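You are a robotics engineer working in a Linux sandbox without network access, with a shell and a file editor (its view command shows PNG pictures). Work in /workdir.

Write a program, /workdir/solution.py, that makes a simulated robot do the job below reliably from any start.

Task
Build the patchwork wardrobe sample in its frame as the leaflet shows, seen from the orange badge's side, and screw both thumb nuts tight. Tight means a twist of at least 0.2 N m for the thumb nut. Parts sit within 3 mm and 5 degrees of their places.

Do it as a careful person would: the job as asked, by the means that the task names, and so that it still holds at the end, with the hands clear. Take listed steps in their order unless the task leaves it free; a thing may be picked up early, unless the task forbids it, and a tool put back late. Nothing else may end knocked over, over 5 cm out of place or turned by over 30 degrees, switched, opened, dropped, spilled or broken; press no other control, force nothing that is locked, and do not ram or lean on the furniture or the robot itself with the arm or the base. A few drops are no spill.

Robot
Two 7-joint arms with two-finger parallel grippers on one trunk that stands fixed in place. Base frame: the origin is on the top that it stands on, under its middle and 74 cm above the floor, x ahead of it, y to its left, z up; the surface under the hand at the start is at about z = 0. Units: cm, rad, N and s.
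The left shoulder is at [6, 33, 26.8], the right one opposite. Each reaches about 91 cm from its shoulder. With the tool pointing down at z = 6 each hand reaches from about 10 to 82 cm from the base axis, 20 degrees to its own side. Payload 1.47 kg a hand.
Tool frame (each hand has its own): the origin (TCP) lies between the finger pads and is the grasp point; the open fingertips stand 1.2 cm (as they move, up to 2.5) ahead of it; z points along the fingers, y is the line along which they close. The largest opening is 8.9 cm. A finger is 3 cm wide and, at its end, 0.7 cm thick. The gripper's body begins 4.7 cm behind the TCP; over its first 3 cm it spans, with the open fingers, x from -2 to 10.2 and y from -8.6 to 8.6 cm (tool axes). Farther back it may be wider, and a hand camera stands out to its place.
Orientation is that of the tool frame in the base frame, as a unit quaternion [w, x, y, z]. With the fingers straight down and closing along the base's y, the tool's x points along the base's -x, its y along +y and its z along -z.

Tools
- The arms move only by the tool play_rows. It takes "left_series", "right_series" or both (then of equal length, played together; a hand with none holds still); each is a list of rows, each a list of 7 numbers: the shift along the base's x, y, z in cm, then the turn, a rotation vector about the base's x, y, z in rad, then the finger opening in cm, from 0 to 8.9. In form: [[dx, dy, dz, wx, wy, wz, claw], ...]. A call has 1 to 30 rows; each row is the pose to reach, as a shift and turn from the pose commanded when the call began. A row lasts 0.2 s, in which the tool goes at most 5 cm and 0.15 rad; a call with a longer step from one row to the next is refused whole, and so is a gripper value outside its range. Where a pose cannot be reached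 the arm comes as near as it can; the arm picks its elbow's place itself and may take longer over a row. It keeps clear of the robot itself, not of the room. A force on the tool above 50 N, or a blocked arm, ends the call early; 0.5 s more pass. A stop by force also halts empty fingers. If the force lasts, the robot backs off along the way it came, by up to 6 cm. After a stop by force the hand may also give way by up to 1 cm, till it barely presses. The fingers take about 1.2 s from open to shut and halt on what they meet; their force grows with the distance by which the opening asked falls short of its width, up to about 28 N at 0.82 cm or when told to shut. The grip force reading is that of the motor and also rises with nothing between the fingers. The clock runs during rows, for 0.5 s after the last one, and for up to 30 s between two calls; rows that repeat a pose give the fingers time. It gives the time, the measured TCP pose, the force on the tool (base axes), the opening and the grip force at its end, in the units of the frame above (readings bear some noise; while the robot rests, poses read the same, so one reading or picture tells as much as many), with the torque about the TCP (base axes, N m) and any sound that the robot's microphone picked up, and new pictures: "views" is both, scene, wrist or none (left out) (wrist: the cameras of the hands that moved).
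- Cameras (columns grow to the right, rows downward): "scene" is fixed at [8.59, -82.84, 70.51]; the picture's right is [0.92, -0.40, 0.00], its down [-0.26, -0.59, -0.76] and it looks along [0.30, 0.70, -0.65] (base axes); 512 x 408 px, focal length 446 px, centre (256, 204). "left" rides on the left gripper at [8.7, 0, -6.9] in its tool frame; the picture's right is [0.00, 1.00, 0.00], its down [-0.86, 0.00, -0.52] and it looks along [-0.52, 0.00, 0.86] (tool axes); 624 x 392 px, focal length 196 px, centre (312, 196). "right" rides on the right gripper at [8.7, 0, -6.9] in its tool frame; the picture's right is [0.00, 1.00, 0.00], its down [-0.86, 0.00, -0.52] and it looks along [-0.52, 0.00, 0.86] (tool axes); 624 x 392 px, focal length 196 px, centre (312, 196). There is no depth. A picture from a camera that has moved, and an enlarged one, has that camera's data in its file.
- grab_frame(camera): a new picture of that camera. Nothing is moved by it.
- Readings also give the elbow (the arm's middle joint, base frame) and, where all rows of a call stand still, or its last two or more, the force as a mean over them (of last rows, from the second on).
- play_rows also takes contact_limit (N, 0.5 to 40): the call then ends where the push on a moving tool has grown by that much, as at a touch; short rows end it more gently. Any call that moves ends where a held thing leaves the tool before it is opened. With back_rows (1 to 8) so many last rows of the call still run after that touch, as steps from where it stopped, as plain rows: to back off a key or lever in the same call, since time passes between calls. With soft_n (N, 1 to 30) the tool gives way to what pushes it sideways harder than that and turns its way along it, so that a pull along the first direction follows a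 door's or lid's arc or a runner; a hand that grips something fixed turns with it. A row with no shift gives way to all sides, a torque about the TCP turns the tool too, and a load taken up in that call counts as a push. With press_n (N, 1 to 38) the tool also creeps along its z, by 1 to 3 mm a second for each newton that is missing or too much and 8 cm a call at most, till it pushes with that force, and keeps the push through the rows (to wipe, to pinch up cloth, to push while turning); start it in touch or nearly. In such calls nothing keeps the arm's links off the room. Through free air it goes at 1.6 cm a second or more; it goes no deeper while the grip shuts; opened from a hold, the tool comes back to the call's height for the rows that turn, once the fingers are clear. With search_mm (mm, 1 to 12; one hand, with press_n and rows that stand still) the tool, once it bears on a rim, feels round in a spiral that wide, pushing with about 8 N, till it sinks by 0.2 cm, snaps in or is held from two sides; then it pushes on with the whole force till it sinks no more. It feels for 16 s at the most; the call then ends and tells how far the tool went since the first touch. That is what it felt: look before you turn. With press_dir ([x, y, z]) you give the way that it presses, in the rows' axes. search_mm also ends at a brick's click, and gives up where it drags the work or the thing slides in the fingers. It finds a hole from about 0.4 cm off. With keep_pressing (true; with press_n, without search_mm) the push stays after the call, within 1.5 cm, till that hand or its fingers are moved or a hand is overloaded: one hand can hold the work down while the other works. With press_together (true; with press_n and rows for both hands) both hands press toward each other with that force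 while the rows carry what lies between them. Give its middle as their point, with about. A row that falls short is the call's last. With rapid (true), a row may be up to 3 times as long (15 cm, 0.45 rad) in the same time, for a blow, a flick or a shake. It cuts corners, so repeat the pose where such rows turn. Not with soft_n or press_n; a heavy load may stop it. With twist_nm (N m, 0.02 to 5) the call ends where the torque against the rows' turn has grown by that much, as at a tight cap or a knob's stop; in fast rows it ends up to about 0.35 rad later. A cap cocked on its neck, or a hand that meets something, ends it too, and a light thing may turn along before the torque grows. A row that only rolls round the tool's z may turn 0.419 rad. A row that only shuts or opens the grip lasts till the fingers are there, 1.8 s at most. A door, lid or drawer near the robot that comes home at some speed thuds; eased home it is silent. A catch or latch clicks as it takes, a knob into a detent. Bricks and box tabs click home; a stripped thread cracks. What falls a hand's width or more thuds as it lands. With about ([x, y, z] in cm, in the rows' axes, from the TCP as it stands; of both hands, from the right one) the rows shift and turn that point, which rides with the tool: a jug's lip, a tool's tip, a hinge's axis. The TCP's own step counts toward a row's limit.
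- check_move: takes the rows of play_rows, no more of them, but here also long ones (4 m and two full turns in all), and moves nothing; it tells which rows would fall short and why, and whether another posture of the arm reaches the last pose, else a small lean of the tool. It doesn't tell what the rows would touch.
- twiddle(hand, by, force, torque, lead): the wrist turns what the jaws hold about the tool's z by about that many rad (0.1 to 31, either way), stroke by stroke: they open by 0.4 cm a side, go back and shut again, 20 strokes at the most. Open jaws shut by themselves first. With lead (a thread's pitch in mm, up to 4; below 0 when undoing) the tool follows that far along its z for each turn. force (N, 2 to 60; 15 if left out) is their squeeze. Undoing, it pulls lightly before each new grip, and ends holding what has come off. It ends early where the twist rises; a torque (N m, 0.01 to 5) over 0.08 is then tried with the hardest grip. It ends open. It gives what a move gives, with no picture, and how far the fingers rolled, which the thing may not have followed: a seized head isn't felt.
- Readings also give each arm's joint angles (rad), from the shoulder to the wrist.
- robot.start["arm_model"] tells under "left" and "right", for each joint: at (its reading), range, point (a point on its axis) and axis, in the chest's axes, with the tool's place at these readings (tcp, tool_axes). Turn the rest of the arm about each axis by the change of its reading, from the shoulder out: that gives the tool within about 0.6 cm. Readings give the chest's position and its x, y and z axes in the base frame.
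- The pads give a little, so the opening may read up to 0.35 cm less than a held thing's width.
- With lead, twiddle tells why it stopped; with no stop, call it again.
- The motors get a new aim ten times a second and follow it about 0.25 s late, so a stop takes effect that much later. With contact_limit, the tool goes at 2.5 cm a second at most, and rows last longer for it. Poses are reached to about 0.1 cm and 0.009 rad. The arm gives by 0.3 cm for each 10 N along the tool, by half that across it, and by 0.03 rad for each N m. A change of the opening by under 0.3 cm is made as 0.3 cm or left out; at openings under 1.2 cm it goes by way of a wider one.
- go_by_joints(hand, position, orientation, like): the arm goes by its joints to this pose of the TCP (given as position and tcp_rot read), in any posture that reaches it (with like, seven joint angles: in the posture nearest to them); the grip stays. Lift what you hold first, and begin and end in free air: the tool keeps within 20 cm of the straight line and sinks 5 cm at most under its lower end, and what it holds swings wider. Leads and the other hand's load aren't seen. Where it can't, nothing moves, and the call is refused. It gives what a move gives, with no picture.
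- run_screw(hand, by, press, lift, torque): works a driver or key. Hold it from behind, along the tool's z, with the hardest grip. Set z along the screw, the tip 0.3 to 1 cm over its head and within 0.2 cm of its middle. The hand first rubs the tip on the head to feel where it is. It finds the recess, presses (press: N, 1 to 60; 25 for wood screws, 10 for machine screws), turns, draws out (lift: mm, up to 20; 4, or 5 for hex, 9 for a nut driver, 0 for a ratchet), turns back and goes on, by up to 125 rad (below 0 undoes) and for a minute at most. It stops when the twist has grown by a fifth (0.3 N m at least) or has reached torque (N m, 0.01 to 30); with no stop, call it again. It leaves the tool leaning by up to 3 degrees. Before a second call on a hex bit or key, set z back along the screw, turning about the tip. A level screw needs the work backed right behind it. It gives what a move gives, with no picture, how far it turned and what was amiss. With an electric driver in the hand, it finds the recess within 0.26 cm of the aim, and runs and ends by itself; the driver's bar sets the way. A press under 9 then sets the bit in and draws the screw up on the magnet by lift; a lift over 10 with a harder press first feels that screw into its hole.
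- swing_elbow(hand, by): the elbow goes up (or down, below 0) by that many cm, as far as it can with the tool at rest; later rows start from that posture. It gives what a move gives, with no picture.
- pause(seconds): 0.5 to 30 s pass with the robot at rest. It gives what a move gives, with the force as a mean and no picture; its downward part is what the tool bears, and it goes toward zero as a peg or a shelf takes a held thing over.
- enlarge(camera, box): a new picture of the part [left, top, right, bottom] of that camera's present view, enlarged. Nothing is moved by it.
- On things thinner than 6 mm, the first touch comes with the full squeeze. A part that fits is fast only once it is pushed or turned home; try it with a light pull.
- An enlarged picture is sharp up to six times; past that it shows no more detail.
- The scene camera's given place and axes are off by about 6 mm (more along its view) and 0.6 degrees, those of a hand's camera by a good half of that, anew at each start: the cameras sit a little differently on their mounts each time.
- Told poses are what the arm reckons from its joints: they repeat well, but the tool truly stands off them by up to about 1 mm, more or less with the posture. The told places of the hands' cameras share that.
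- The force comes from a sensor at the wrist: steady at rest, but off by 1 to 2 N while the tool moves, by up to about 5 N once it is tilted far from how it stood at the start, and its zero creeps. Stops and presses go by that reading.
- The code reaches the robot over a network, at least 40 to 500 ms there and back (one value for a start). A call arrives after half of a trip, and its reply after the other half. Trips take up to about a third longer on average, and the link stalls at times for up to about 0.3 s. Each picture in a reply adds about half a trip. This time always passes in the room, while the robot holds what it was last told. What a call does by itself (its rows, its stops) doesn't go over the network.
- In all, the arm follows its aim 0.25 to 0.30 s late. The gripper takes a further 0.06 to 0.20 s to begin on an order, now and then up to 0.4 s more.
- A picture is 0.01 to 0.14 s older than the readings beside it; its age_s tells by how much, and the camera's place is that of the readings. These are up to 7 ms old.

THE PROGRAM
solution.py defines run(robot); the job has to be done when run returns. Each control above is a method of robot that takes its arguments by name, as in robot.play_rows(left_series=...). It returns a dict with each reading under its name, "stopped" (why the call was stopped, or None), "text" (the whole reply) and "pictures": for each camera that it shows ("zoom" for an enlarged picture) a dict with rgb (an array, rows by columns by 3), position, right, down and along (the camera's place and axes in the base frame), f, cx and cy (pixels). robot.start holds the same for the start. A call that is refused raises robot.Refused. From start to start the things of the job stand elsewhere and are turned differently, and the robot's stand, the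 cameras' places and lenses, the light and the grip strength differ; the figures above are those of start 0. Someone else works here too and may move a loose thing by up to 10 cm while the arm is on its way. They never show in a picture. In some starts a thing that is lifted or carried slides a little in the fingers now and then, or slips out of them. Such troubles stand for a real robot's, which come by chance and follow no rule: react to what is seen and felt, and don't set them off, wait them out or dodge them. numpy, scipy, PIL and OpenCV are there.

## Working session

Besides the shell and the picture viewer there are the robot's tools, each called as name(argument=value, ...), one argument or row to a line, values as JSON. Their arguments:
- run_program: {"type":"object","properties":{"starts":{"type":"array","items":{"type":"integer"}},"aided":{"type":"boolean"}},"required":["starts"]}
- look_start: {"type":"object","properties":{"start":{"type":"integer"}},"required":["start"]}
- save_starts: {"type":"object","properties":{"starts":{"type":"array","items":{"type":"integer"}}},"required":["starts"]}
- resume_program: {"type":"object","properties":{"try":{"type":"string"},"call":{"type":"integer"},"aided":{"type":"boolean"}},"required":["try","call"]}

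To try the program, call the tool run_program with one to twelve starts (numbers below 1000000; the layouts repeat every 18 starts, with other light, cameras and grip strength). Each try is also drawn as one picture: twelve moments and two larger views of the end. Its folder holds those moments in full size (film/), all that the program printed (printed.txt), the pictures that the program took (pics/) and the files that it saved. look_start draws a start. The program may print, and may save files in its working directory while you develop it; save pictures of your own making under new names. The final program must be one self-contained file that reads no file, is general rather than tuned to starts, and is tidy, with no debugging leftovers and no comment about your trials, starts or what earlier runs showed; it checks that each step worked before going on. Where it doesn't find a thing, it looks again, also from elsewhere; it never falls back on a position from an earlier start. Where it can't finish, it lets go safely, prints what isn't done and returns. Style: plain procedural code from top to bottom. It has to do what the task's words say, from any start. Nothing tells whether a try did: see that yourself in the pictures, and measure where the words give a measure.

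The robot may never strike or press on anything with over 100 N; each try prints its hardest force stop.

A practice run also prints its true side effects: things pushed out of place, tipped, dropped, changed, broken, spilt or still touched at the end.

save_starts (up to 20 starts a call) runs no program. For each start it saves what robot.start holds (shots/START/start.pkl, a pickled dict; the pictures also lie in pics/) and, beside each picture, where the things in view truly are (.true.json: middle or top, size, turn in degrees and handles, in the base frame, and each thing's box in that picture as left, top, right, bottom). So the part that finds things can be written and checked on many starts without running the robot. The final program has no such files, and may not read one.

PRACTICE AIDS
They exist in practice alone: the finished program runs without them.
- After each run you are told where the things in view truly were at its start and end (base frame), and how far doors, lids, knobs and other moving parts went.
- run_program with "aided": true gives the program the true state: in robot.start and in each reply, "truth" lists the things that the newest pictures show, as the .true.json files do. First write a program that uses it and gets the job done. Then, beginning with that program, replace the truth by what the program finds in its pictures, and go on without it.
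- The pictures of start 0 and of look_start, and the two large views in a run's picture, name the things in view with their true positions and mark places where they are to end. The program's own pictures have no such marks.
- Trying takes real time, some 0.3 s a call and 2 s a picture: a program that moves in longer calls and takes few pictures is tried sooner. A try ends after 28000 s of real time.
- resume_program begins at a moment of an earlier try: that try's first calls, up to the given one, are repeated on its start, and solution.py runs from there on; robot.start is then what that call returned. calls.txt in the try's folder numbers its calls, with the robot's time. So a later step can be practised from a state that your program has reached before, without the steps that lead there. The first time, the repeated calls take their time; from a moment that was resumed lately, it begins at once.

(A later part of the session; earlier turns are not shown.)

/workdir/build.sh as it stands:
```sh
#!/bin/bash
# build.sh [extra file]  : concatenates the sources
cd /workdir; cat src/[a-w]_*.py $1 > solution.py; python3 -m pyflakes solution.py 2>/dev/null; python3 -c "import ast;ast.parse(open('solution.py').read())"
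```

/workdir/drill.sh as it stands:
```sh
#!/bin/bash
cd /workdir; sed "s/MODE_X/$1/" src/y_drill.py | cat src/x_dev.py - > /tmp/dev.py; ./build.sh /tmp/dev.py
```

run_program(
  starts=[94,97,103],
)

```text
start 94: the program ran to its end; ended at 1208 s after 624 calls; force stops 0; side effects: pd rail is still touched; picture: runs/031_start94/film.png
truly, at the start (base frame, cm): grooved stile middle [33.6, 34.6, 10.6], turned -102.0 degrees; grooved stile middle [47.9, -48.9, 10.6], turned -91.0 degrees; tall panel middle [44.2, 23.9, 4.0], turned -91.0 degrees; trim strip middle [24.0, 4.6, 0.6], turned 170.0 degrees; medium panel middle [35.0, -33.8, 2.8], turned -96.0 degrees; trim strip middle [23.9, -15.1, 0.6], turned -107.0 degrees; low panel middle [32.9, -59.7, 1.4], turned -150.0 degrees; medium panel middle [39.4, 24.0, 2.8], turned -91.0 degrees; tall panel middle [44.6, -34.8, 4.0], turned -96.0 degrees; trim strip middle [28.8, -4.5, 0.6], turned -96.0 degrees; low panel middle [25.3, 43.5, 1.4], turned 24.0 degrees; medium panel middle [34.6, 24.1, 2.8], turned -91.0 degrees; trim strip middle [18.9, 18.4, 0.6], turned -65.0 degrees; low panel middle [52.8, 21.3, 1.4], turned -93.0 degrees; trim strip middle [21.8, -35.0, 0.6], turned -131.0 degrees; tall panel middle [39.8, -34.3, 4.0], turned -96.0 degrees
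truly, at the end (base frame, cm): grooved stile middle [33.6, 34.6, 10.6], turned -102.0 degrees; grooved stile middle [47.9, -48.9, 10.6], turned -91.0 degrees; tall panel middle [44.2, 23.9, 4.0], turned -91.0 degrees; trim strip middle [24.0, 4.6, 0.6], turned 170.0 degrees; medium panel middle [35.0, -33.8, 2.8], turned -96.0 degrees; trim strip middle [23.9, -15.1, 0.6], turned -107.0 degrees; low panel middle [32.9, -59.7, 1.4], turned -150.0 degrees; medium panel middle [39.4, 24.0, 2.8], turned -91.0 degrees; trim strip middle [17.7, -16.7, 0.6], turned 103.0 degrees; tall panel middle [44.6, -34.8, 4.0], turned -96.0 degrees; trim strip middle [28.8, -4.5, 0.6], turned -96.0 degrees; low panel middle [25.3, 43.5, 1.4], turned 24.0 degrees; medium panel middle [34.6, 24.1, 2.8], turned -91.0 degrees; trim strip middle [18.9, 18.4, 0.6], turned -65.0 degrees; low panel middle [52.8, 21.3, 1.4], turned -93.0 degrees; trim strip middle [21.8, -35.0, 0.6], turned -131.0 degrees
[110] !INJECT rail [47. -5. 32.]
[186] ! SEARCH rail [50.9 -4.2  0.7] [ 0.    0.01 -1.  ] 0.96
[198] !INJECT rail [51. -4.  4.]
[271] ! SEARCH rail [50.8 -4.2  0.7] [-0.    0.01 -1.  ] 0.96
[285] !INJECT rail [40. -4. 32.]
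[360] ! SEARCH rail [48.  -3.3  0.7] [ 0.  0. -1.] 0.94
[363] ! DRAG rail right [48.  -3.3  3.8] [ 5.7 -5.7  0. ] -2.9
[441] ! SEARCH rail [53.7 -8.8  0.7] [ 0.  0. -1.] 0.95
[456] !INJECT rail [40. -8. 32.]
[531] ! SEARCH rail [47.4 -7.9  0.7] [ 0.  0. -1.] 0.85
[535] ! DRAG rail right [47.4 -7.9  3.9] [ 3.1 -7.4  0. ] -2.9
[611] ! SEARCH rail [ 50.6 -15.2   0.7] [ 0. -0.  1.] 0.84
[624] left: drill done

start 97: the program ran to its end; ended at 771 s after 471 calls; force stops 0; side effects: pd rail is still touched; picture: runs/031_start97/film.png
truly, at the start (base frame, cm): grooved stile middle [51.9, 34.3, 10.6], turned -82.0 degrees; grooved stile middle [38.8, -55.1, 10.6], turned -72.0 degrees; tall panel middle [52.6, 22.5, 4.0], turned -74.0 degrees; medium panel middle [28.5, -40.7, 2.8], turned -92.0 degrees; low panel middle [17.1, -28.0, 1.4], turned -83.0 degrees; medium panel middle [48.0, 21.1, 2.8], turned -74.0 degrees; trim strip middle [23.1, -24.1, 0.6], turned -93.0 degrees; tall panel middle [38.1, -41.1, 4.0], turned -92.0 degrees; trim strip middle [54.9, -10.6, 0.6], turned -3.0 degrees; low panel middle [18.6, 37.8, 1.4], turned 177.0 degrees; medium panel middle [43.4, 19.8, 2.8], turned -74.0 degrees; trim strip middle [18.4, -10.4, 0.6], turned -107.0 degrees; low panel middle [34.2, 17.2, 2.0], turned -74.0 degrees; trim strip middle [10.4, 6.1, 0.6], turned 96.0 degrees; tall panel middle [33.3, -40.9, 4.0], turned -92.0 degrees; top rail middle [30.5, -14.0, 0.7], turned -83.0 degrees
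truly, at the end (base frame, cm): grooved stile middle [51.9, 34.3, 10.6], turned -82.0 degrees; grooved stile middle [38.8, -55.1, 10.6], turned -72.0 degrees; tall panel middle [52.6, 22.5, 4.0], turned -74.0 degrees; trim strip middle [17.2, 16.8, 0.6], turned -69.0 degrees; medium panel middle [28.5, -40.7, 2.8], turned -92.0 degrees; trim strip middle [22.7, 1.8, 0.6], turned -113.0 degrees; low panel middle [17.1, -28.0, 1.4], turned -83.0 degrees; medium panel middle [48.0, 21.1, 2.8], turned -74.0 degrees; trim strip middle [23.1, -24.1, 0.6], turned -93.0 degrees; tall panel middle [38.1, -41.1, 4.0], turned -92.0 degrees; trim strip middle [54.9, -10.6, 0.6], turned -3.0 degrees; low panel middle [18.6, 37.8, 1.4], turned 177.0 degrees; medium panel middle [43.4, 19.8, 2.8], turned -74.0 degrees; trim strip middle [18.4, -10.4, 0.6], turned -107.0 degrees; low panel middle [34.2, 17.2, 2.0], turned -74.0 degrees; tall panel middle [33.3, -40.9, 4.0], turned -92.0 degrees
[113] !INJECT rail [ 31. -14.   8.]
[188] ! SEARCH rail [ 30.5 -13.8   0.6] [0.   0.01 1.  ] 0.82
[202] !INJECT rail [ 31. -14.   8.]
[276] ! SEARCH rail [ 30.7 -13.8   0.7] [-0.    0.01 -1.  ] 0.87
[291] !INJECT rail [ 31. -14.  22.]
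[365] ! SEARCH rail [ 30.5 -13.7   0.7] [-0.    0.01 -1.  ] 0.88
[382] !INJECT rail [ 31. -14.  25.]
[457] ! SEARCH rail [ 30.7 -13.9   0.6] [-0.    0.01 -1.  ] 0.75
[471] left: drill done

start 103: the program ran to its end; ended at 788 s after 451 calls; force stops 0; side effects: pd rail is still touched; picture: runs/031_start103/film.png
truly, at the start (base frame, cm): grooved stile middle [38.9, 70.3, 10.6], turned -104.0 degrees; grooved stile middle [32.9, -17.1, 10.6], turned -84.0 degrees; tall panel middle [44.5, 53.5, 4.0], turned -93.0 degrees; trim strip middle [23.9, 38.5, 0.6], turned 94.0 degrees; medium panel middle [35.9, -3.8, 2.8], turned -92.0 degrees; trim strip middle [20.0, 25.5, 0.6], turned -133.0 degrees; low panel middle [12.2, 9.3, 1.4], turned -162.0 degrees; medium panel middle [39.7, 53.8, 2.8], turned -93.0 degrees; trim strip middle [14.1, 46.9, 0.6], turned 87.0 degrees; tall panel middle [45.5, -4.1, 4.0], turned -92.0 degrees; trim strip middle [52.8, 23.1, 0.6], turned 105.0 degrees; low panel middle [56.0, 47.7, 1.4], turned 110.0 degrees; medium panel middle [34.9, 54.1, 2.8], turned -93.0 degrees; trim strip middle [56.9, 8.9, 0.6], turned -169.0 degrees; low panel middle [9.8, 66.6, 1.4], turned 72.0 degrees; trim strip middle [16.6, -1.9, 0.6], turned -177.0 degrees
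truly, at the end (base frame, cm): grooved stile middle [38.9, 70.3, 10.6], turned -104.0 degrees; grooved stile middle [32.9, -17.1, 10.6], turned -84.0 degrees; tall panel middle [44.5, 53.5, 4.0], turned -93.0 degrees; trim strip middle [23.9, 38.5, 0.6], turned 94.0 degrees; medium panel middle [35.9, -3.8, 2.8], turned -92.0 degrees; trim strip middle [20.0, 25.5, 0.6], turned -133.0 degrees; low panel middle [12.2, 9.3, 1.4], turned -162.0 degrees; medium panel middle [39.7, 53.8, 2.8], turned -93.0 degrees; tall panel middle [45.5, -4.1, 4.0], turned -92.0 degrees; trim strip middle [52.8, 23.1, 0.6], turned 105.0 degrees; low panel middle [56.0, 47.7, 1.4], turned 110.0 degrees; medium panel middle [34.9, 54.1, 2.8], turned -93.0 degrees; trim strip middle [56.9, 8.9, 0.6], turned -169.0 degrees; low panel middle [9.8, 66.6, 1.4], turned 72.0 degrees; trim strip middle [16.6, -1.9, 0.6], turned -177.0 degrees; tall panel middle [40.7, -4.0, 4.0], turned -92.0 degrees
[108] !INJECT rail [32. 26.  4.]
[181] ! SEARCH rail [32.  26.3  0.7] [ 0. -0.  1.] 0.72
[193] !INJECT rail [32. 26. 28.]
[266] ! SEARCH rail [32.1 26.3  0.7] [0. 0. 1.] 0.75
[280] !INJECT rail [32. 26. 25.]
[355] ! SEARCH rail [31.9 26.4  0.7] [-0.  0.  1.] 0.73
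[366] !INJECT rail [32. 26.  8.]
[440] ! SEARCH rail [31.6 26.3  0.8] [-0.    0.05  1.  ] 0.73
[451] left: drill done
```

```bash
cd /workdir; ./drill.sh bars
```

```text
(no output)
```

run_program(
  starts=[107,108,109,114],
)

```text
start 107: the program ran to its end; ended at 2624 s after 1379 calls; force stops 0; side effects: none; picture: runs/032_start107/film.png
truly, at the start (base frame, cm): grooved stile middle [35.4, 53.7, 10.6], turned -62.0 degrees; grooved stile middle [41.1, -31.8, 10.6], turned -128.0 degrees; tall panel middle [38.3, 38.8, 4.0], turned -96.0 degrees; trim strip middle [18.5, 29.0, 0.6], turned 180.0 degrees; medium panel middle [31.0, -18.8, 2.8], turned -98.0 degrees; trim strip middle [6.1, -15.1, 0.6], turned 31.0 degrees; low panel middle [26.2, -18.2, 2.0], turned -98.0 degrees; medium panel middle [33.6, 39.3, 2.8], turned -96.0 degrees; trim strip middle [12.6, -8.7, 0.6], turned 179.0 degrees; tall panel middle [40.5, -20.1, 4.0], turned -98.0 degrees; low panel middle [21.4, 17.4, 1.4], turned -75.0 degrees; medium panel middle [28.8, 39.9, 2.8], turned -96.0 degrees; trim strip middle [56.2, 4.9, 0.6], turned 16.0 degrees; low panel middle [50.3, 36.1, 1.4], turned -134.0 degrees; trim strip middle [50.0, 14.6, 0.6], turned 107.0 degrees; tall panel middle [35.7, -19.5, 4.0], turned -98.0 degrees
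truly, at the end (base frame, cm): grooved stile middle [35.5, 15.0, 11.6], turned -90.0 degrees; grooved stile middle [35.5, 3.0, 11.6], turned -90.0 degrees; tall panel middle [35.5, 21.0, 7.4], turned 90.0 degrees; trim strip middle [18.5, 29.0, 0.6], turned 180.0 degrees; medium panel middle [35.6, 20.9, 14.2], turned -90.0 degrees; trim strip middle [35.6, 9.0, 9.0], turned 90.0 degrees; low panel middle [26.2, -18.2, 2.0], turned -98.0 degrees; medium panel middle [35.6, 9.0, 6.2], turned -90.0 degrees; trim strip middle [35.5, 20.9, 11.4], turned -90.0 degrees; tall panel middle [35.6, 9.0, 13.0], turned -90.0 degrees; low panel middle [21.4, 17.4, 1.4], turned -75.0 degrees; medium panel middle [35.5, -3.0, 6.2], turned -90.0 degrees; trim strip middle [35.6, -3.0, 9.0], turned -90.0 degrees; low panel middle [35.6, -2.9, 11.0], turned 90.0 degrees; trim strip middle [49.6, 14.6, 0.5], turned 111.0 degrees; tall panel middle [35.7, -19.5, 4.0], turned -98.0 degrees
[169] !INJECT tall [39. 40. 12.]
[243] ! SEARCH tall [38.4 38.7  4. ] [0.   0.01 1.  ] 0.81
[245] !PLAN ('tall', 'dark', 1) left [38.4 38.7  7.4] 1.0 set_in 426.2
[279] !INJECT medium [34. 40.  9.]
[351] ! SEARCH medium [33.6 39.   2.8] [-0.   -0.02  1.  ] 0.82
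[355] !PLAN ('medium', 'red', 0) left [33.5 39.   5. ] 1.4 set_in 630.5
[390] !INJECT medium [29. 41.  8.]
[465] ! SEARCH medium [28.9 39.7  2.8] [-0.   -0.01  1.  ] 0.9
[469] !PLAN ('medium', 'white', -1) left [28.9 39.7  5. ] 1.4 set_in 831.5
[507] !INJECT strip [11. 12.  5.]
[580] ! SEARCH strip [11.2 10.2  0.5] [ 0. -1. -0.] 0.95
[593] Mishap: the strip did not come up: stopped in row 6 (left hand): the held thing left the tool; the c
[666] ! SEARCH strip [50.2 14.6  0.6] [-0.  0.  1.] 0.83
[706] !INJECT strip [51. 13.  5.]
[778] ! SEARCH strip [49.6 14.5  0.5] [-0. -1. -0.] 0.79
[813] !INJECT strip [27. 13. 32.]
[887] ! SEARCH strip [30.4 21.5  2.2] [-0.04 -0.1   0.99] 0.67
[893] !PLAN ('strip', 'brass', 1) right [30.3 21.5  2.8] 4.2 set_in 1637.0
[932] !INJECT low [44. 13. 33.]
[1006] ! SEARCH low [42.8  9.4  0.5] [-0. -1. -0.] 0.96
[1049] !INJECT medium [ 31. -20.  35.]
[1127] ! SEARCH medium [ 31.6 -19.5   3.8] [-0.    0.01  1.  ] 0.86
[1131] !PLAN ('medium', 'brown', 1) left [ 31.6 -19.5   6. ] 2.1 set_in 2104.0
[1154] ! DRAG low left [43.2  9.4  3.6] [ 3.1 -7.4  0. ] -2.0
[1230] ! SEARCH low [46.   2.   0.5] [-0.  1. -0.] 0.95
[1232] !PLAN ('low', 'brown', -1) right [47.4  2.   0.5] 0.7 hand_over 2317.7
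[1247] ! OVER low [ 0.05 -0.02 -0.08] [0.01 0.   0.  ] [0.95 0.35 0.35 0.3  0.51]
[1276] !INJECT low [20.  0.  8.]
[1351] ! SEARCH low [20.  -1.   1.4] [ 0.  0. -1.] 0.9
[1379] left 9 [('strip', 'brass', 1), ('strip', 'brass', 0)]

start 108: the program ran to its end; ended at 3643 s after 2156 calls; force stops 0; side effects: none; picture: runs/032_start108/film.png
truly, at the start (base frame, cm): grooved stile middle [47.1, 47.2, 10.6], turned -84.0 degrees; grooved stile middle [33.2, -39.6, 10.6], turned -83.0 degrees; tall panel middle [43.2, 31.4, 4.0], turned -97.0 degrees; trim strip middle [26.2, 18.0, 0.6], turned -80.0 degrees; medium panel middle [30.3, -26.0, 2.8], turned -90.0 degrees; trim strip middle [23.0, -11.3, 0.6], turned -88.0 degrees; low panel middle [44.3, -31.1, 1.4], turned -100.0 degrees; medium panel middle [38.4, 32.0, 2.8], turned -97.0 degrees; trim strip middle [18.5, -15.2, 0.6], turned -93.0 degrees; tall panel middle [39.9, -26.0, 4.0], turned -90.0 degrees; trim strip middle [54.4, 18.9, 0.6], turned 4.0 degrees; low panel middle [9.9, 17.1, 1.4], turned 75.0 degrees; medium panel middle [33.7, 32.6, 2.8], turned -97.0 degrees; trim strip middle [23.4, 1.3, 0.6], turned 127.0 degrees; low panel middle [23.3, 52.0, 1.4], turned -175.0 degrees; trim strip middle [7.9, -18.9, 0.6], turned 112.0 degrees
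truly, at the end (base frame, cm): grooved stile middle [40.5, 10.0, 11.6], turned -90.0 degrees; grooved stile middle [40.5, -1.9, 11.6], turned -90.0 degrees; tall panel middle [40.5, 16.0, 7.4], turned -90.0 degrees; trim strip middle [40.5, -7.9, 9.0], turned -90.0 degrees; medium panel middle [22.4, -27.7, 1.9], turned -99.0 degrees; trim strip middle [28.1, -10.2, 0.5], turned 89.0 degrees; low panel middle [44.3, -31.1, 1.4], turned -100.0 degrees; medium panel middle [40.5, 4.0, 6.2], turned -90.0 degrees; trim strip middle [40.5, 15.9, 11.4], turned -90.0 degrees; tall panel middle [40.6, 4.1, 13.0], turned -90.0 degrees; trim strip middle [40.6, 4.0, 9.0], turned -90.0 degrees; low panel middle [9.9, 17.1, 1.4], turned 75.0 degrees; medium panel middle [40.5, -8.0, 6.2], turned 90.0 degrees; trim strip middle [17.3, -3.0, 0.5], turned 158.0 degrees; low panel middle [40.6, -7.9, 11.0], turned -90.0 degrees; trim strip middle [7.9, -18.9, 0.6], turned 112.0 degrees
 [-0.   -0.55  0.83] 0.74
[278] !INJECT medium [34. 34. 12.]
[352] ! SEARCH medium [35.  33.   2.4] [-0.   -0.93  0.37] 0.82
[353] !PLAN ('tall', 'dark', 1) left [42.7 24.2  7.3] 1.0 put_down 546.5
[356] Mishap: the tall is not where it was seen
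[428] ! SEARCH tall [36.  32.9  2.8] [-0.02 -0.26  0.96] 0.28
[441] ! SEARCH tall [41.5 25.7  3.4] [-0. -0.  1.] 0.12
[454] ! SEARCH tall [35.9 31.1  5.5] [-1. -0.  0.] 0.19
[467] ! SEARCH tall [37.3 33.7  5. ] [ 0.97  0.21 -0.15] 0.22
[481] ! SEARCH tall [36.  33.   5.6] [-0.02  0.   -1.  ] 0.25
[494] ! SEARCH tall [36.3 32.8  2.8] [ 0.02 -0.18 -0.98] 0.25
[508] ! SEARCH tall [36.3 30.7  5.5] [-1.  0. -0.] 0.24
[508] The tall was not found again.
[510] !PLAN ('medium', 'white', -1) right [37.  32.8  3.2] 1.1 hand_over 832.8
[525] ! OVER medium [0.11 0.27 0.06] [ 0.03 -0.   -0.  ] [0.93 0.4  0.47 0.33 0.43]
[568] Mishap: no part for the next step is at hand
[633] Mishap: the tall is not where it was seen
[704] ! SEARCH tall [43.8 28.6  7.7] [ 0.99  0.13 -0.02] 0.12
[716] ! SEARCH tall [23.5 53.1  2.8] [-0.11 -0.03  0.99] 0.27
[729] ! SEARCH tall [41.8 28.9  3.4] [-0. -0. -1.] 0.21
[742] ! SEARCH tall [42.4 29.6  5.5] [-1. -0.  0.] 0.14
[755] ! SEARCH tall [41.5 26.7  2. ] [-0.   -1.    0.01] 0.76
[756] !PLAN ('tall', 'dark', 1) left [41.  23.3  2. ] 3.0 hand_over 1254.8
...
[1982] ! SEARCH tall [ 27.7 -28.1   2.5] [ 0.   -0.97 -0.24] 0.84
[1983] !PLAN ('tall', 'white', 0) right [ 24.4 -27.4   3.4] 2.4 hand_over 3369.3
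[1998] ! OVER tall [-0.17 -0.18  0.07] [0.01 0.   0.01] [0.98 0.58 0.6  0.5  0.36]
[2039] Mishap: no part for the next step is at hand
[2099] SURVEY missing [('medium', 'brown')] [('nut', 0.29), ('strip', 0.52), ('strip', 0.57)]
[2156] Trace Traceback (most recent call last):
  File "solution.py", line 2177, in run
    _run(Counting(r))
    ~~~~^^^^^^^^^^^^^
  File "solution.py", line 2076, in run
    find_lost()
    ~~~~~~~~~^^
  File "solution.py", line 2151, in g
    return f(*a)
  File "solution.py", line 1992, in find_lost
    if not search(part, near):
           ~~~~~~^^^^^^^^^^^^
  File "solution.py", line 1711, in search
    for groups in places_to_look(part, near, pictures):
                  ~~~~~~~~~~~~~~^^^^^^^^^^^^^^^^^^^^^^
  File "solution.py", line 1693, in places_to_look
    stood = [pose for pose in state["empty stands"] if kind == "stile"] or [part["pose"]] * ("pose" in part)
                                                                            ~~~~^^^^^^^^
KeyError: 'pose'

start 109: the program ran to its end; ended at 3409 s after 1992 calls; force stops 0; side effects: none; picture: runs/032_start109/film.png
truly, at the start (base frame, cm): grooved stile middle [42.0, 41.2, 10.6], turned -85.0 degrees; grooved stile middle [23.4, -45.0, 10.6], turned -89.0 degrees; tall panel middle [33.8, 26.3, 4.0], turned -98.0 degrees; trim strip middle [12.0, -9.7, 0.6], turned 88.0 degrees; medium panel middle [21.2, -34.1, 2.8], turned -96.0 degrees; trim strip middle [8.8, 20.9, 0.6], turned -103.0 degrees; low panel middle [36.1, -42.2, 1.4], turned 89.0 degrees; medium panel middle [29.1, 27.0, 2.8], turned -98.0 degrees; trim strip middle [0.7, -16.5, 0.6], turned 7.0 degrees; tall panel middle [30.8, -35.1, 4.0], turned -96.0 degrees; trim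 strip middle [12.9, 4.5, 0.6], turned 114.0 degrees; low panel middle [18.7, 17.6, 1.4], turned 170.0 degrees; medium panel middle [24.3, 27.6, 2.8], turned -98.0 degrees; trim strip middle [21.3, -16.5, 0.6], turned 64.0 degrees; low panel middle [25.9, 53.5, 1.4], turned 43.0 degrees; trim strip middle [46.3, -9.1, 0.6], turned 67.0 degrees
truly, at the end (base frame, cm): grooved stile middle [35.5, 5.0, 11.6], turned -90.0 degrees; grooved stile middle [35.5, -7.0, 11.6], turned -90.0 degrees; tall panel middle [35.5, 11.0, 7.4], turned -90.0 degrees; trim strip middle [19.7, 7.2, 0.5], turned -19.0 degrees; medium panel middle [35.5, 10.9, 14.2], turned 90.0 degrees; trim strip middle [8.8, 20.9, 0.6], turned -103.0 degrees; low panel middle [36.1, -42.2, 1.4], turned 89.0 degrees; medium panel middle [35.5, -0.9, 6.2], turned -90.0 degrees; tall panel middle [35.6, -1.0, 13.0], turned -90.0 degrees; trim strip middle [35.6, -1.0, 9.0], turned 90.0 degrees; low panel middle [16.3, 21.0, 1.4], turned -154.0 degrees; medium panel middle [35.5, -12.9, 6.2], turned -90.0 degrees; trim strip middle [35.6, -13.0, 9.0], turned 90.0 degrees; low panel middle [35.6, -13.0, 11.0], turned 90.0 degrees; trim strip middle [41.9, -7.6, 0.6], turned 87.0 degrees; tall panel middle [26.0, -34.6, 4.0], turned -96.0 degrees
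[165] !INJECT tall [26. 10. 37.]
[251] ! SEARCH tall [15.3 12.9  0.4] [0. 1. 0.] 0.82
[290] !INJECT medium [29. 28.  8.]
[364] ! SEARCH medium [29.1 26.9  2.8] [-0.    0.02 -1.  ] 0.89
[367] !PLAN ('medium', 'red', 0) right [29.1 26.9  5. ] 1.1 set_in 606.5
[393] !PLAN ('tall', 'dark', 1) right [17.5 10.3  0.4] 1.1 hand_over 661.2
[401] Mishap: the tall is not in the fingers
[493] ! SEARCH tall [15.8 12.8  0.4] [-0.  1. -0.] 0.81
[495] !PLAN ('tall', 'dark', 1) right [18.1 10.2  0.4] 1.3 hand_over 833.1
[504] Mishap: the tall is not in the fingers
[592] ! SEARCH tall [17.2 13.1  0.4] [ 0. -1. -0.] 0.79
[594] !PLAN ('tall', 'dark', 1) right [19.5 10.6  0.4] 1.3 hand_over 1009.0
[603] Mishap: the tall is not in the fingers
[677] ! SEARCH tall [17.9 12.9  0.5] [-0.  1.  0.] 0.97
[680] !PLAN ('tall', 'dark', 1) right [20.2 10.4  0.5] 1.3 hand_over 1147.3
[688] Mishap: the tall is not in the fingers
[762] ! SEARCH tall [19.6 11.5  0.5] [0. 1. 0.] 0.9
[763] !PLAN ('tall', 'dark', 1) right [21.9  9.1  0.5] 1.0 hand_over 1277.6
[772] Mishap: the tall is not in the fingers
[846] ! SEARCH tall [20.  11.2  0.4] [-0. -1.  0.] 0.93
[847] !PLAN ('tall', 'dark', 1) right [22.4  8.8  0.5] 0.9 hand_over 1409.8
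[855] Mishap: the tall is not in the fingers
[930] ! SEARCH tall [19.4 12.1  0.5] [-0. -1. -0.] 0.97
[931] !PLAN ('tall', 'dark', 1) right [17.  14.4  0.5] 1.1 hand_over 1539.5
...
[1826] ! SEARCH medium [13.5  1.2  2.2] [-0. -0. -1.] 0.94
[1853] !PLAN ('low', 'brown', -1) left [26.3 53.9  0.5] 0.7 hand_over 3153.3
[1867] ! OVER low [ 0.02 -0.13  0.39] [ 0.02 -0.04  0.  ] [0.93 0.76 0.36 0.54 0.32]
[1893] !INJECT low [47.  2. 33.]
[1966] ! SEARCH low [47.5  1.3  1.4] [-0. -0.  1.] 0.99
[1992] left 9 [('strip', 'brass', 1), ('strip', 'brass', 0)]

start 114: the program ran to its end; ended at 3299 s after 2338 calls; force stops 0; side effects: none; picture: runs/032_start114/film.png
truly, at the start (base frame, cm): grooved stile middle [35.0, 37.1, 10.6], turned -73.0 degrees; grooved stile middle [39.7, -48.5, 10.6], turned -65.0 degrees; tall panel middle [47.9, 25.3, 4.0], turned -76.0 degrees; trim strip middle [12.4, 23.0, 0.6], turned -125.0 degrees; medium panel middle [26.0, -34.9, 2.8], turned -87.0 degrees; trim strip middle [19.3, -14.5, 0.6], turned -159.0 degrees; low panel middle [32.3, -58.9, 1.4], turned -45.0 degrees; medium panel middle [43.2, 24.2, 2.8], turned -76.0 degrees; trim strip middle [10.3, -21.1, 0.6], turned 106.0 degrees; tall panel middle [35.6, -34.4, 4.0], turned -87.0 degrees; trim strip middle [58.3, 1.1, 0.6], turned 46.0 degrees; low panel middle [33.9, 21.9, 2.0], turned -76.0 degrees; medium panel middle [38.5, 23.0, 2.8], turned -76.0 degrees; trim strip middle [12.3, -3.9, 0.6], turned -21.0 degrees; low panel middle [29.2, 20.7, 2.0], turned -76.0 degrees; trim strip middle [52.5, -11.2, 0.6], turned -80.0 degrees
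truly, at the end (base frame, cm): grooved stile middle [40.5, 0.0, 11.6], turned -90.0 degrees; grooved stile middle [40.5, -11.9, 11.6], turned -90.0 degrees; tall panel middle [40.5, 6.0, 7.4], turned -90.0 degrees; trim strip middle [40.6, -17.9, 9.0], turned -90.0 degrees; medium panel middle [40.5, 6.0, 14.2], turned -90.0 degrees; trim strip middle [14.6, -1.1, 0.5], turned 151.0 degrees; low panel middle [32.3, -58.9, 1.4], turned -45.0 degrees; medium panel middle [40.5, -5.9, 6.2], turned -90.0 degrees; trim strip middle [10.3, -21.1, 0.6], turned 106.0 degrees; tall panel middle [40.6, -5.9, 13.0], turned -90.0 degrees; trim strip middle [40.6, -5.9, 9.0], turned 90.0 degrees; low panel middle [33.9, 21.9, 2.0], turned -76.0 degrees; medium panel middle [40.5, -18.0, 6.2], turned -90.0 degrees; trim strip middle [40.6, 5.9, 11.4], turned -90.0 degrees; low panel middle [10.6, -10.0, 0.5], turned 155.0 degrees; trim strip middle [52.7, -11.3, 0.5], turned -71.0 degrees
237] ! SEARCH tall [37.  10.1  5. ] [ 0. -0. -1.] 0.8
[248] Mishap: the medium did not come up: stopped in row 6 (left hand): the held thing left the tool; the 
[320] ! SEARCH medium [44.8 24.8  2. ] [-0.    1.   -0.01] 0.83
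[351] !PLAN ('tall', 'dark', 1) right [37.  10.1  8.4] 2.2 put_down 478.8
[382] !INJECT tall [23. -2. 24.]
[456] ! SEARCH tall [22.8 -4.8  3.4] [-0. -0. -1.] 0.93
[486] !PLAN ('medium', 'red', 0) left [47.  25.3  2. ] 0.6 hand_over 686.2
[500] ! OVER medium [ 0.14 -0.05  0.01] [-0.    0.   -0.02] [0.95 0.64 0.55 0.35 0.5 ]
[528] !INJECT medium [28. -2. 35.]
[602] ! SEARCH medium [21.9 -1.2  0.5] [-0. -1. -0.] 0.94
[607] !PLAN ('medium', 'red', 0) right [23.9 -0.4  0.5] 0.6 hand_over 871.1
[623] ! OVER medium [-0.09  0.04 -0.  ] [ 0.    0.01 -0.  ] [0.84 0.55 0.57 0.5  0.45]
[682] !INJECT strip [ 20. -14.   5.]
[768] ! SEARCH strip [ 19.3 -14.7   0.6] [0. 0. 1.] 0.84
[779] Mishap: the strip is not where it was seen
[851] ! SEARCH strip [ 14.5 -10.5   0.6] [-0.  0. -1.] 0.9
[892] !INJECT strip [ 13. -11.  18.]
[969] ! SEARCH strip [14.5 -1.1  0.5] [ 0.  1. -0.] 0.85
[985] Mishap: the strip did not come up: stopped in row 7 (left hand): the held thing left the tool; the c
[1062] ! SEARCH strip [ 52.8 -11.3   0.5] [ 0. -1. -0.] 0.86
[1082] Mishap: the strip is not where it was seen
[1157] ! SEARCH strip [12.  -3.5  0.6] [ 0. -0.  1.] 0.83
[1254] Mishap: the fingers met something on their way to the strip
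...
[2318] Mishap: the left hand did not get to [ 5. 75. 38.]: the arm fell short
[2322] Mishap: the left hand did not get to [ 5. 75. 38.]: the arm fell short
[2326] Mishap: the left hand did not get to [ 5. 75. 38.]: the arm fell short
[2330] Mishap: the left hand did not get to [ 5. 75. 38.]: the arm fell short
[2334] Mishap: the left hand did not get to [ 5. 75. 38.]: the arm fell short
[2338] Trace Traceback (most recent call last):
  File "solution.py", line 2177, in run
    _run(Counting(r))
    ~~~~^^^^^^^^^^^^^
  File "solution.py", line 2088, in run
    park(hand)
    ~~~~^^^^^^
  File "solution.py", line 314, in park
    travel(hand, pose)
    ~~~~~~^^^^^^^^^^^^
  File "solution.py", line 306, in travel
    check(not stopped, f"the {hand} hand did not get to {np.round(pose[0])}: {stopped}")
    ~~~~~^^^^^^^^^^^^^^^^^^^^^^^^^^^^^^^^^^^^^^^^^^^^^^^^^^^^^^^^^^^^^^^^^^^^^^^^^^^^^^^
  File "solution.py", line 60, in check
    raise Trouble(complaint)
<run_path>.Trouble: the left hand did not get to [ 5. 75. 38.]: the arm fell short
```

```bash
cd /workdir; grep -v "CANNOT\|ELBOW\|like" runs/032_start114/dev.txt | awk -F'[][]' '($2>=1230 && $2<=2262)' | grep "!\|Mishap\|SURVEY\|The \|SHORT\|RELAX" | cut -c1-260 | head -48
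```

```text
[1254] Mishap: the fingers met something on their way to the strip
[1313] SURVEY missing [] [('low', 0.36), ('strip', 0.56), ('strip', 0.5)]
[1394] !INJECT strip [23.  6.  5.]
[1394] Mishap: injected
[1469] ! SEARCH strip [23.3  5.2  0.6] [-0. -0. -1.] 0.85
[1504] !INJECT low [29. 22. 30.]
[1504] Mishap: injected
[1591] ! SEARCH low [20.9 17.3  0.5] [0. 1. 0.] 0.76
[1592] RELAX right [-1.482, -0.15, -0.105, 1.649, -0.014, 1.644, 0.014] [1593] [-0.639, -0.234, -0.813, 1.648, -0.164, 1.658, 0.152] None
[1594] RELAX left [-0.113, -0.182, 0.553, 1.651, 0.093, 1.646, -0.08] [1595] [0.562, -0.15, -0.033, 1.653, -0.009, 1.639, 0.012] None
[1620] RELAX right [0.049, -0.183, 0.508, 1.66, 0.087, 1.637, -0.079] [1621] [0.677, -0.161, -0.037, 1.665, -0.009, 1.628, 0.009] None
[1657] !INJECT medium [29.  5. 35.]
[1657] Mishap: injected
[1720] RELAX right [-1.384, -0.157, -0.19, 1.655, -0.028, 1.641, 0.026] [1721] [-0.639, -0.243, -0.808, 1.653, -0.171, 1.653, 0.155] None
[1734] ! SEARCH medium [26.1  9.7  0.5] [0. 1. 0.] 0.99
[1735] !PLAN ('medium', 'brown', 1) right [28.2 10.2  0.5] 5.0 hand_over 2463.4
[1749] ! OVER medium [-0.08 -0.07  0.13] [ 0.    0.   -0.01] [0.95 0.4  0.52 0.27 0.42]
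[1791] RELAX right [-0.115, -0.237, 0.792, 1.653, 0.171, 1.651, -0.152] [1792] [0.742, -0.157, 0.07, 1.66, 0.017, 1.632, -0.016] None
[1794] !PLAN ('low', 'brown', -1) right [22.2 17.8  0.5] 0.6 hand_over 2595.5
[1797] Mishap: the low is not where it was seen
[1859] RELAX right [-1.382, -0.154, -0.19, 1.651, -0.031, 1.642, 0.026] [1860] [-0.644, -0.232, -0.805, 1.646, -0.171, 1.66, 0.154] None
[1885] ! SEARCH low [19.8 18.4  0.5] [ 0.  1. -0.] 0.8
[1886] RELAX left [-0.119, -0.178, 0.527, 1.649, 0.087, 1.646, -0.077] [1887] [0.536, -0.15, -0.042, 1.651, -0.009, 1.639, 0.009] None
[1889] !PLAN ('low', 'brown', -1) right [21.1 18.8  0.5] 0.9 hand_over 2741.9
[1899] Mishap: the low did not come up: stopped in row 7 (right hand): the held thing left the tool; the commanded pose is now the measured one
[1986] ! SEARCH low [19.7 18.5  0.5] [-0. -1.  0.] 0.79
[1991] !PLAN ('low', 'brown', -1) right [21.  18.9  0.5] 1.0 hand_over 2896.6
[1994] SHORT [20.74 14.87 19.24] [0.398, 0.22, 0.932, 1.977, -0.206, 1.038, -0.443] ['right hand out of reach, approached as far as the arm can: row 4 (row 4: the arm would meet the other arm; short by 0.4 cm and 0.0 rad)']
[1994] Mishap: the right hand did not get to [21. 15. 12.]: the arm fell short
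[2053] SURVEY missing [] [('strip', 0.56), ('strip', 0.5), ('low', 0.36)]
[2054] RELAX right [-1.456, -0.152, -0.127, 1.653, -0.019, 1.642, 0.016] [2055] [-0.634, -0.234, -0.812, 1.648, -0.171, 1.662, 0.154] None
[2063] !PLAN ('low', 'brown', -1) left [21.  18.9  0.5] 1.4 hand_over 2981.9
[2078] ! OVER low [0.14 0.02 0.04] [-0.01  0.01  0.01] [0.98 0.43 0.57 0.33 0.42]
[2104] !INJECT low [29. -5. 33.]
[2104] Mishap: injected
[2173] SHORT [  7.35 -15.08  34.07] [-0.211, -0.454, 1.445, 1.684, 0.45, 1.525, -0.965] ['left hand out of reach, approached as far as the arm can: row 1 (row 1: the arm would meet the other arm; short by 3.6 cm and 0.087 rad)']
[2173] Mishap: the left hand did not get to [ 5. 75. 38.]: the arm fell short
[2208] RELAX left [-1.487, -0.154, -0.098, 1.653, -0.017, 1.641, 0.019] [2209] [-0.641, -0.237, -0.805, 1.649, -0.175, 1.658, 0.161] None
[2246] SHORT [  6.97 -15.16  34.13] [0.419, 0.037, 1.152, 1.698, -0.031, 1.433, -0.6] ['left hand out of reach, approached as far as the arm can: row 1 (row 1: the arm would meet the other arm; short by 3.7 cm and 0.087 rad)']
[2246] Mishap: the left hand did not get to [ 5. 75. 38.]: the arm fell short
[2250] SHORT [  7.19 -14.99  34.13] [0.41, 0.021, 1.147, 1.705, -0.017, 1.433, -0.616] ['left hand out of reach, approached as far as the arm can: row 1 (row 1: the arm would meet the other arm; short by 3.8 cm and 0.087 rad)']
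[2250] Mishap: the left hand did not get to [ 5. 75. 38.]: the arm fell short
[2254] SHORT [  7.19 -14.99  34.13] [0.41, 0.021, 1.147, 1.705, -0.017, 1.433, -0.616] ['left hand out of reach, approached as far as the arm can: row 1 (row 1: the arm would meet the other arm; short by 3.8 cm and 0.087 rad)']
[2254] Mishap: the left hand did not get to [ 5. 75. 38.]: the arm fell short
[2258] SHORT [  7.19 -14.99  34.13] [0.41, 0.021, 1.147, 1.705, -0.017, 1.433, -0.616] ['left hand out of reach, approached as far as the arm can: row 1 (row 1: the arm would meet the other arm; short by 3.8 cm and 0.087 rad)']
[2258] Mishap: the left hand did not get to [ 5. 75. 38.]: the arm fell short
[2262] SHORT [  7.19 -14.99  34.13] [0.41, 0.021, 1.147, 1.705, -0.017, 1.433, -0.616] ['left hand out of reach, approached as far as the arm can: row 1 (row 1: the arm would meet the other arm; short by 3.8 cm and 0.087 rad)']
[2262] Mishap: the left hand did not get to [ 5. 75. 38.]: the arm fell short
```

```bash
cd /workdir; ls; wc -l src/*.py
```

```text
build.sh
calib.pkl
devlib.py
drill.sh
ds.py
e1.py
e2.py
e3.py
e4.py
e5.py
e6.py
e7.py
ed.py
fitdev.py
mk.sh
mkresume.py
mont.py
ov.py
pics
refit.py
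resume.pkl
runs
shots
solution.py
src
src_v1
start0
stitch.py
t1.py
t10.py
t11.py
t12.py
t13.py
t14.py
t15.py
t16.py
t17.py
t18.py
t19.py
t2.py
t20.py
t21.py
t22.py
t23.py
t24.py
t25.py
t26.py
t27.py
t28.py
t3.py
t4.py
t5.py
t6.py
t7.py
t8.py
t9.py
tcal.py
tdev.py
    62 src/a_head.py
   268 src/b_motion.py
    47 src/c_camera.py
   105 src/d_edges.py
    86 src/e_shapes.py
   304 src/f_survey.py
   275 src/g_plan.py
   189 src/h_handle.py
   170 src/i_build.py
   219 src/k_lost.py
   202 src/m_right.py
   164 src/w_run.py
    94 src/x_dev.py
    55 src/y_drill.py
  2240 total
```

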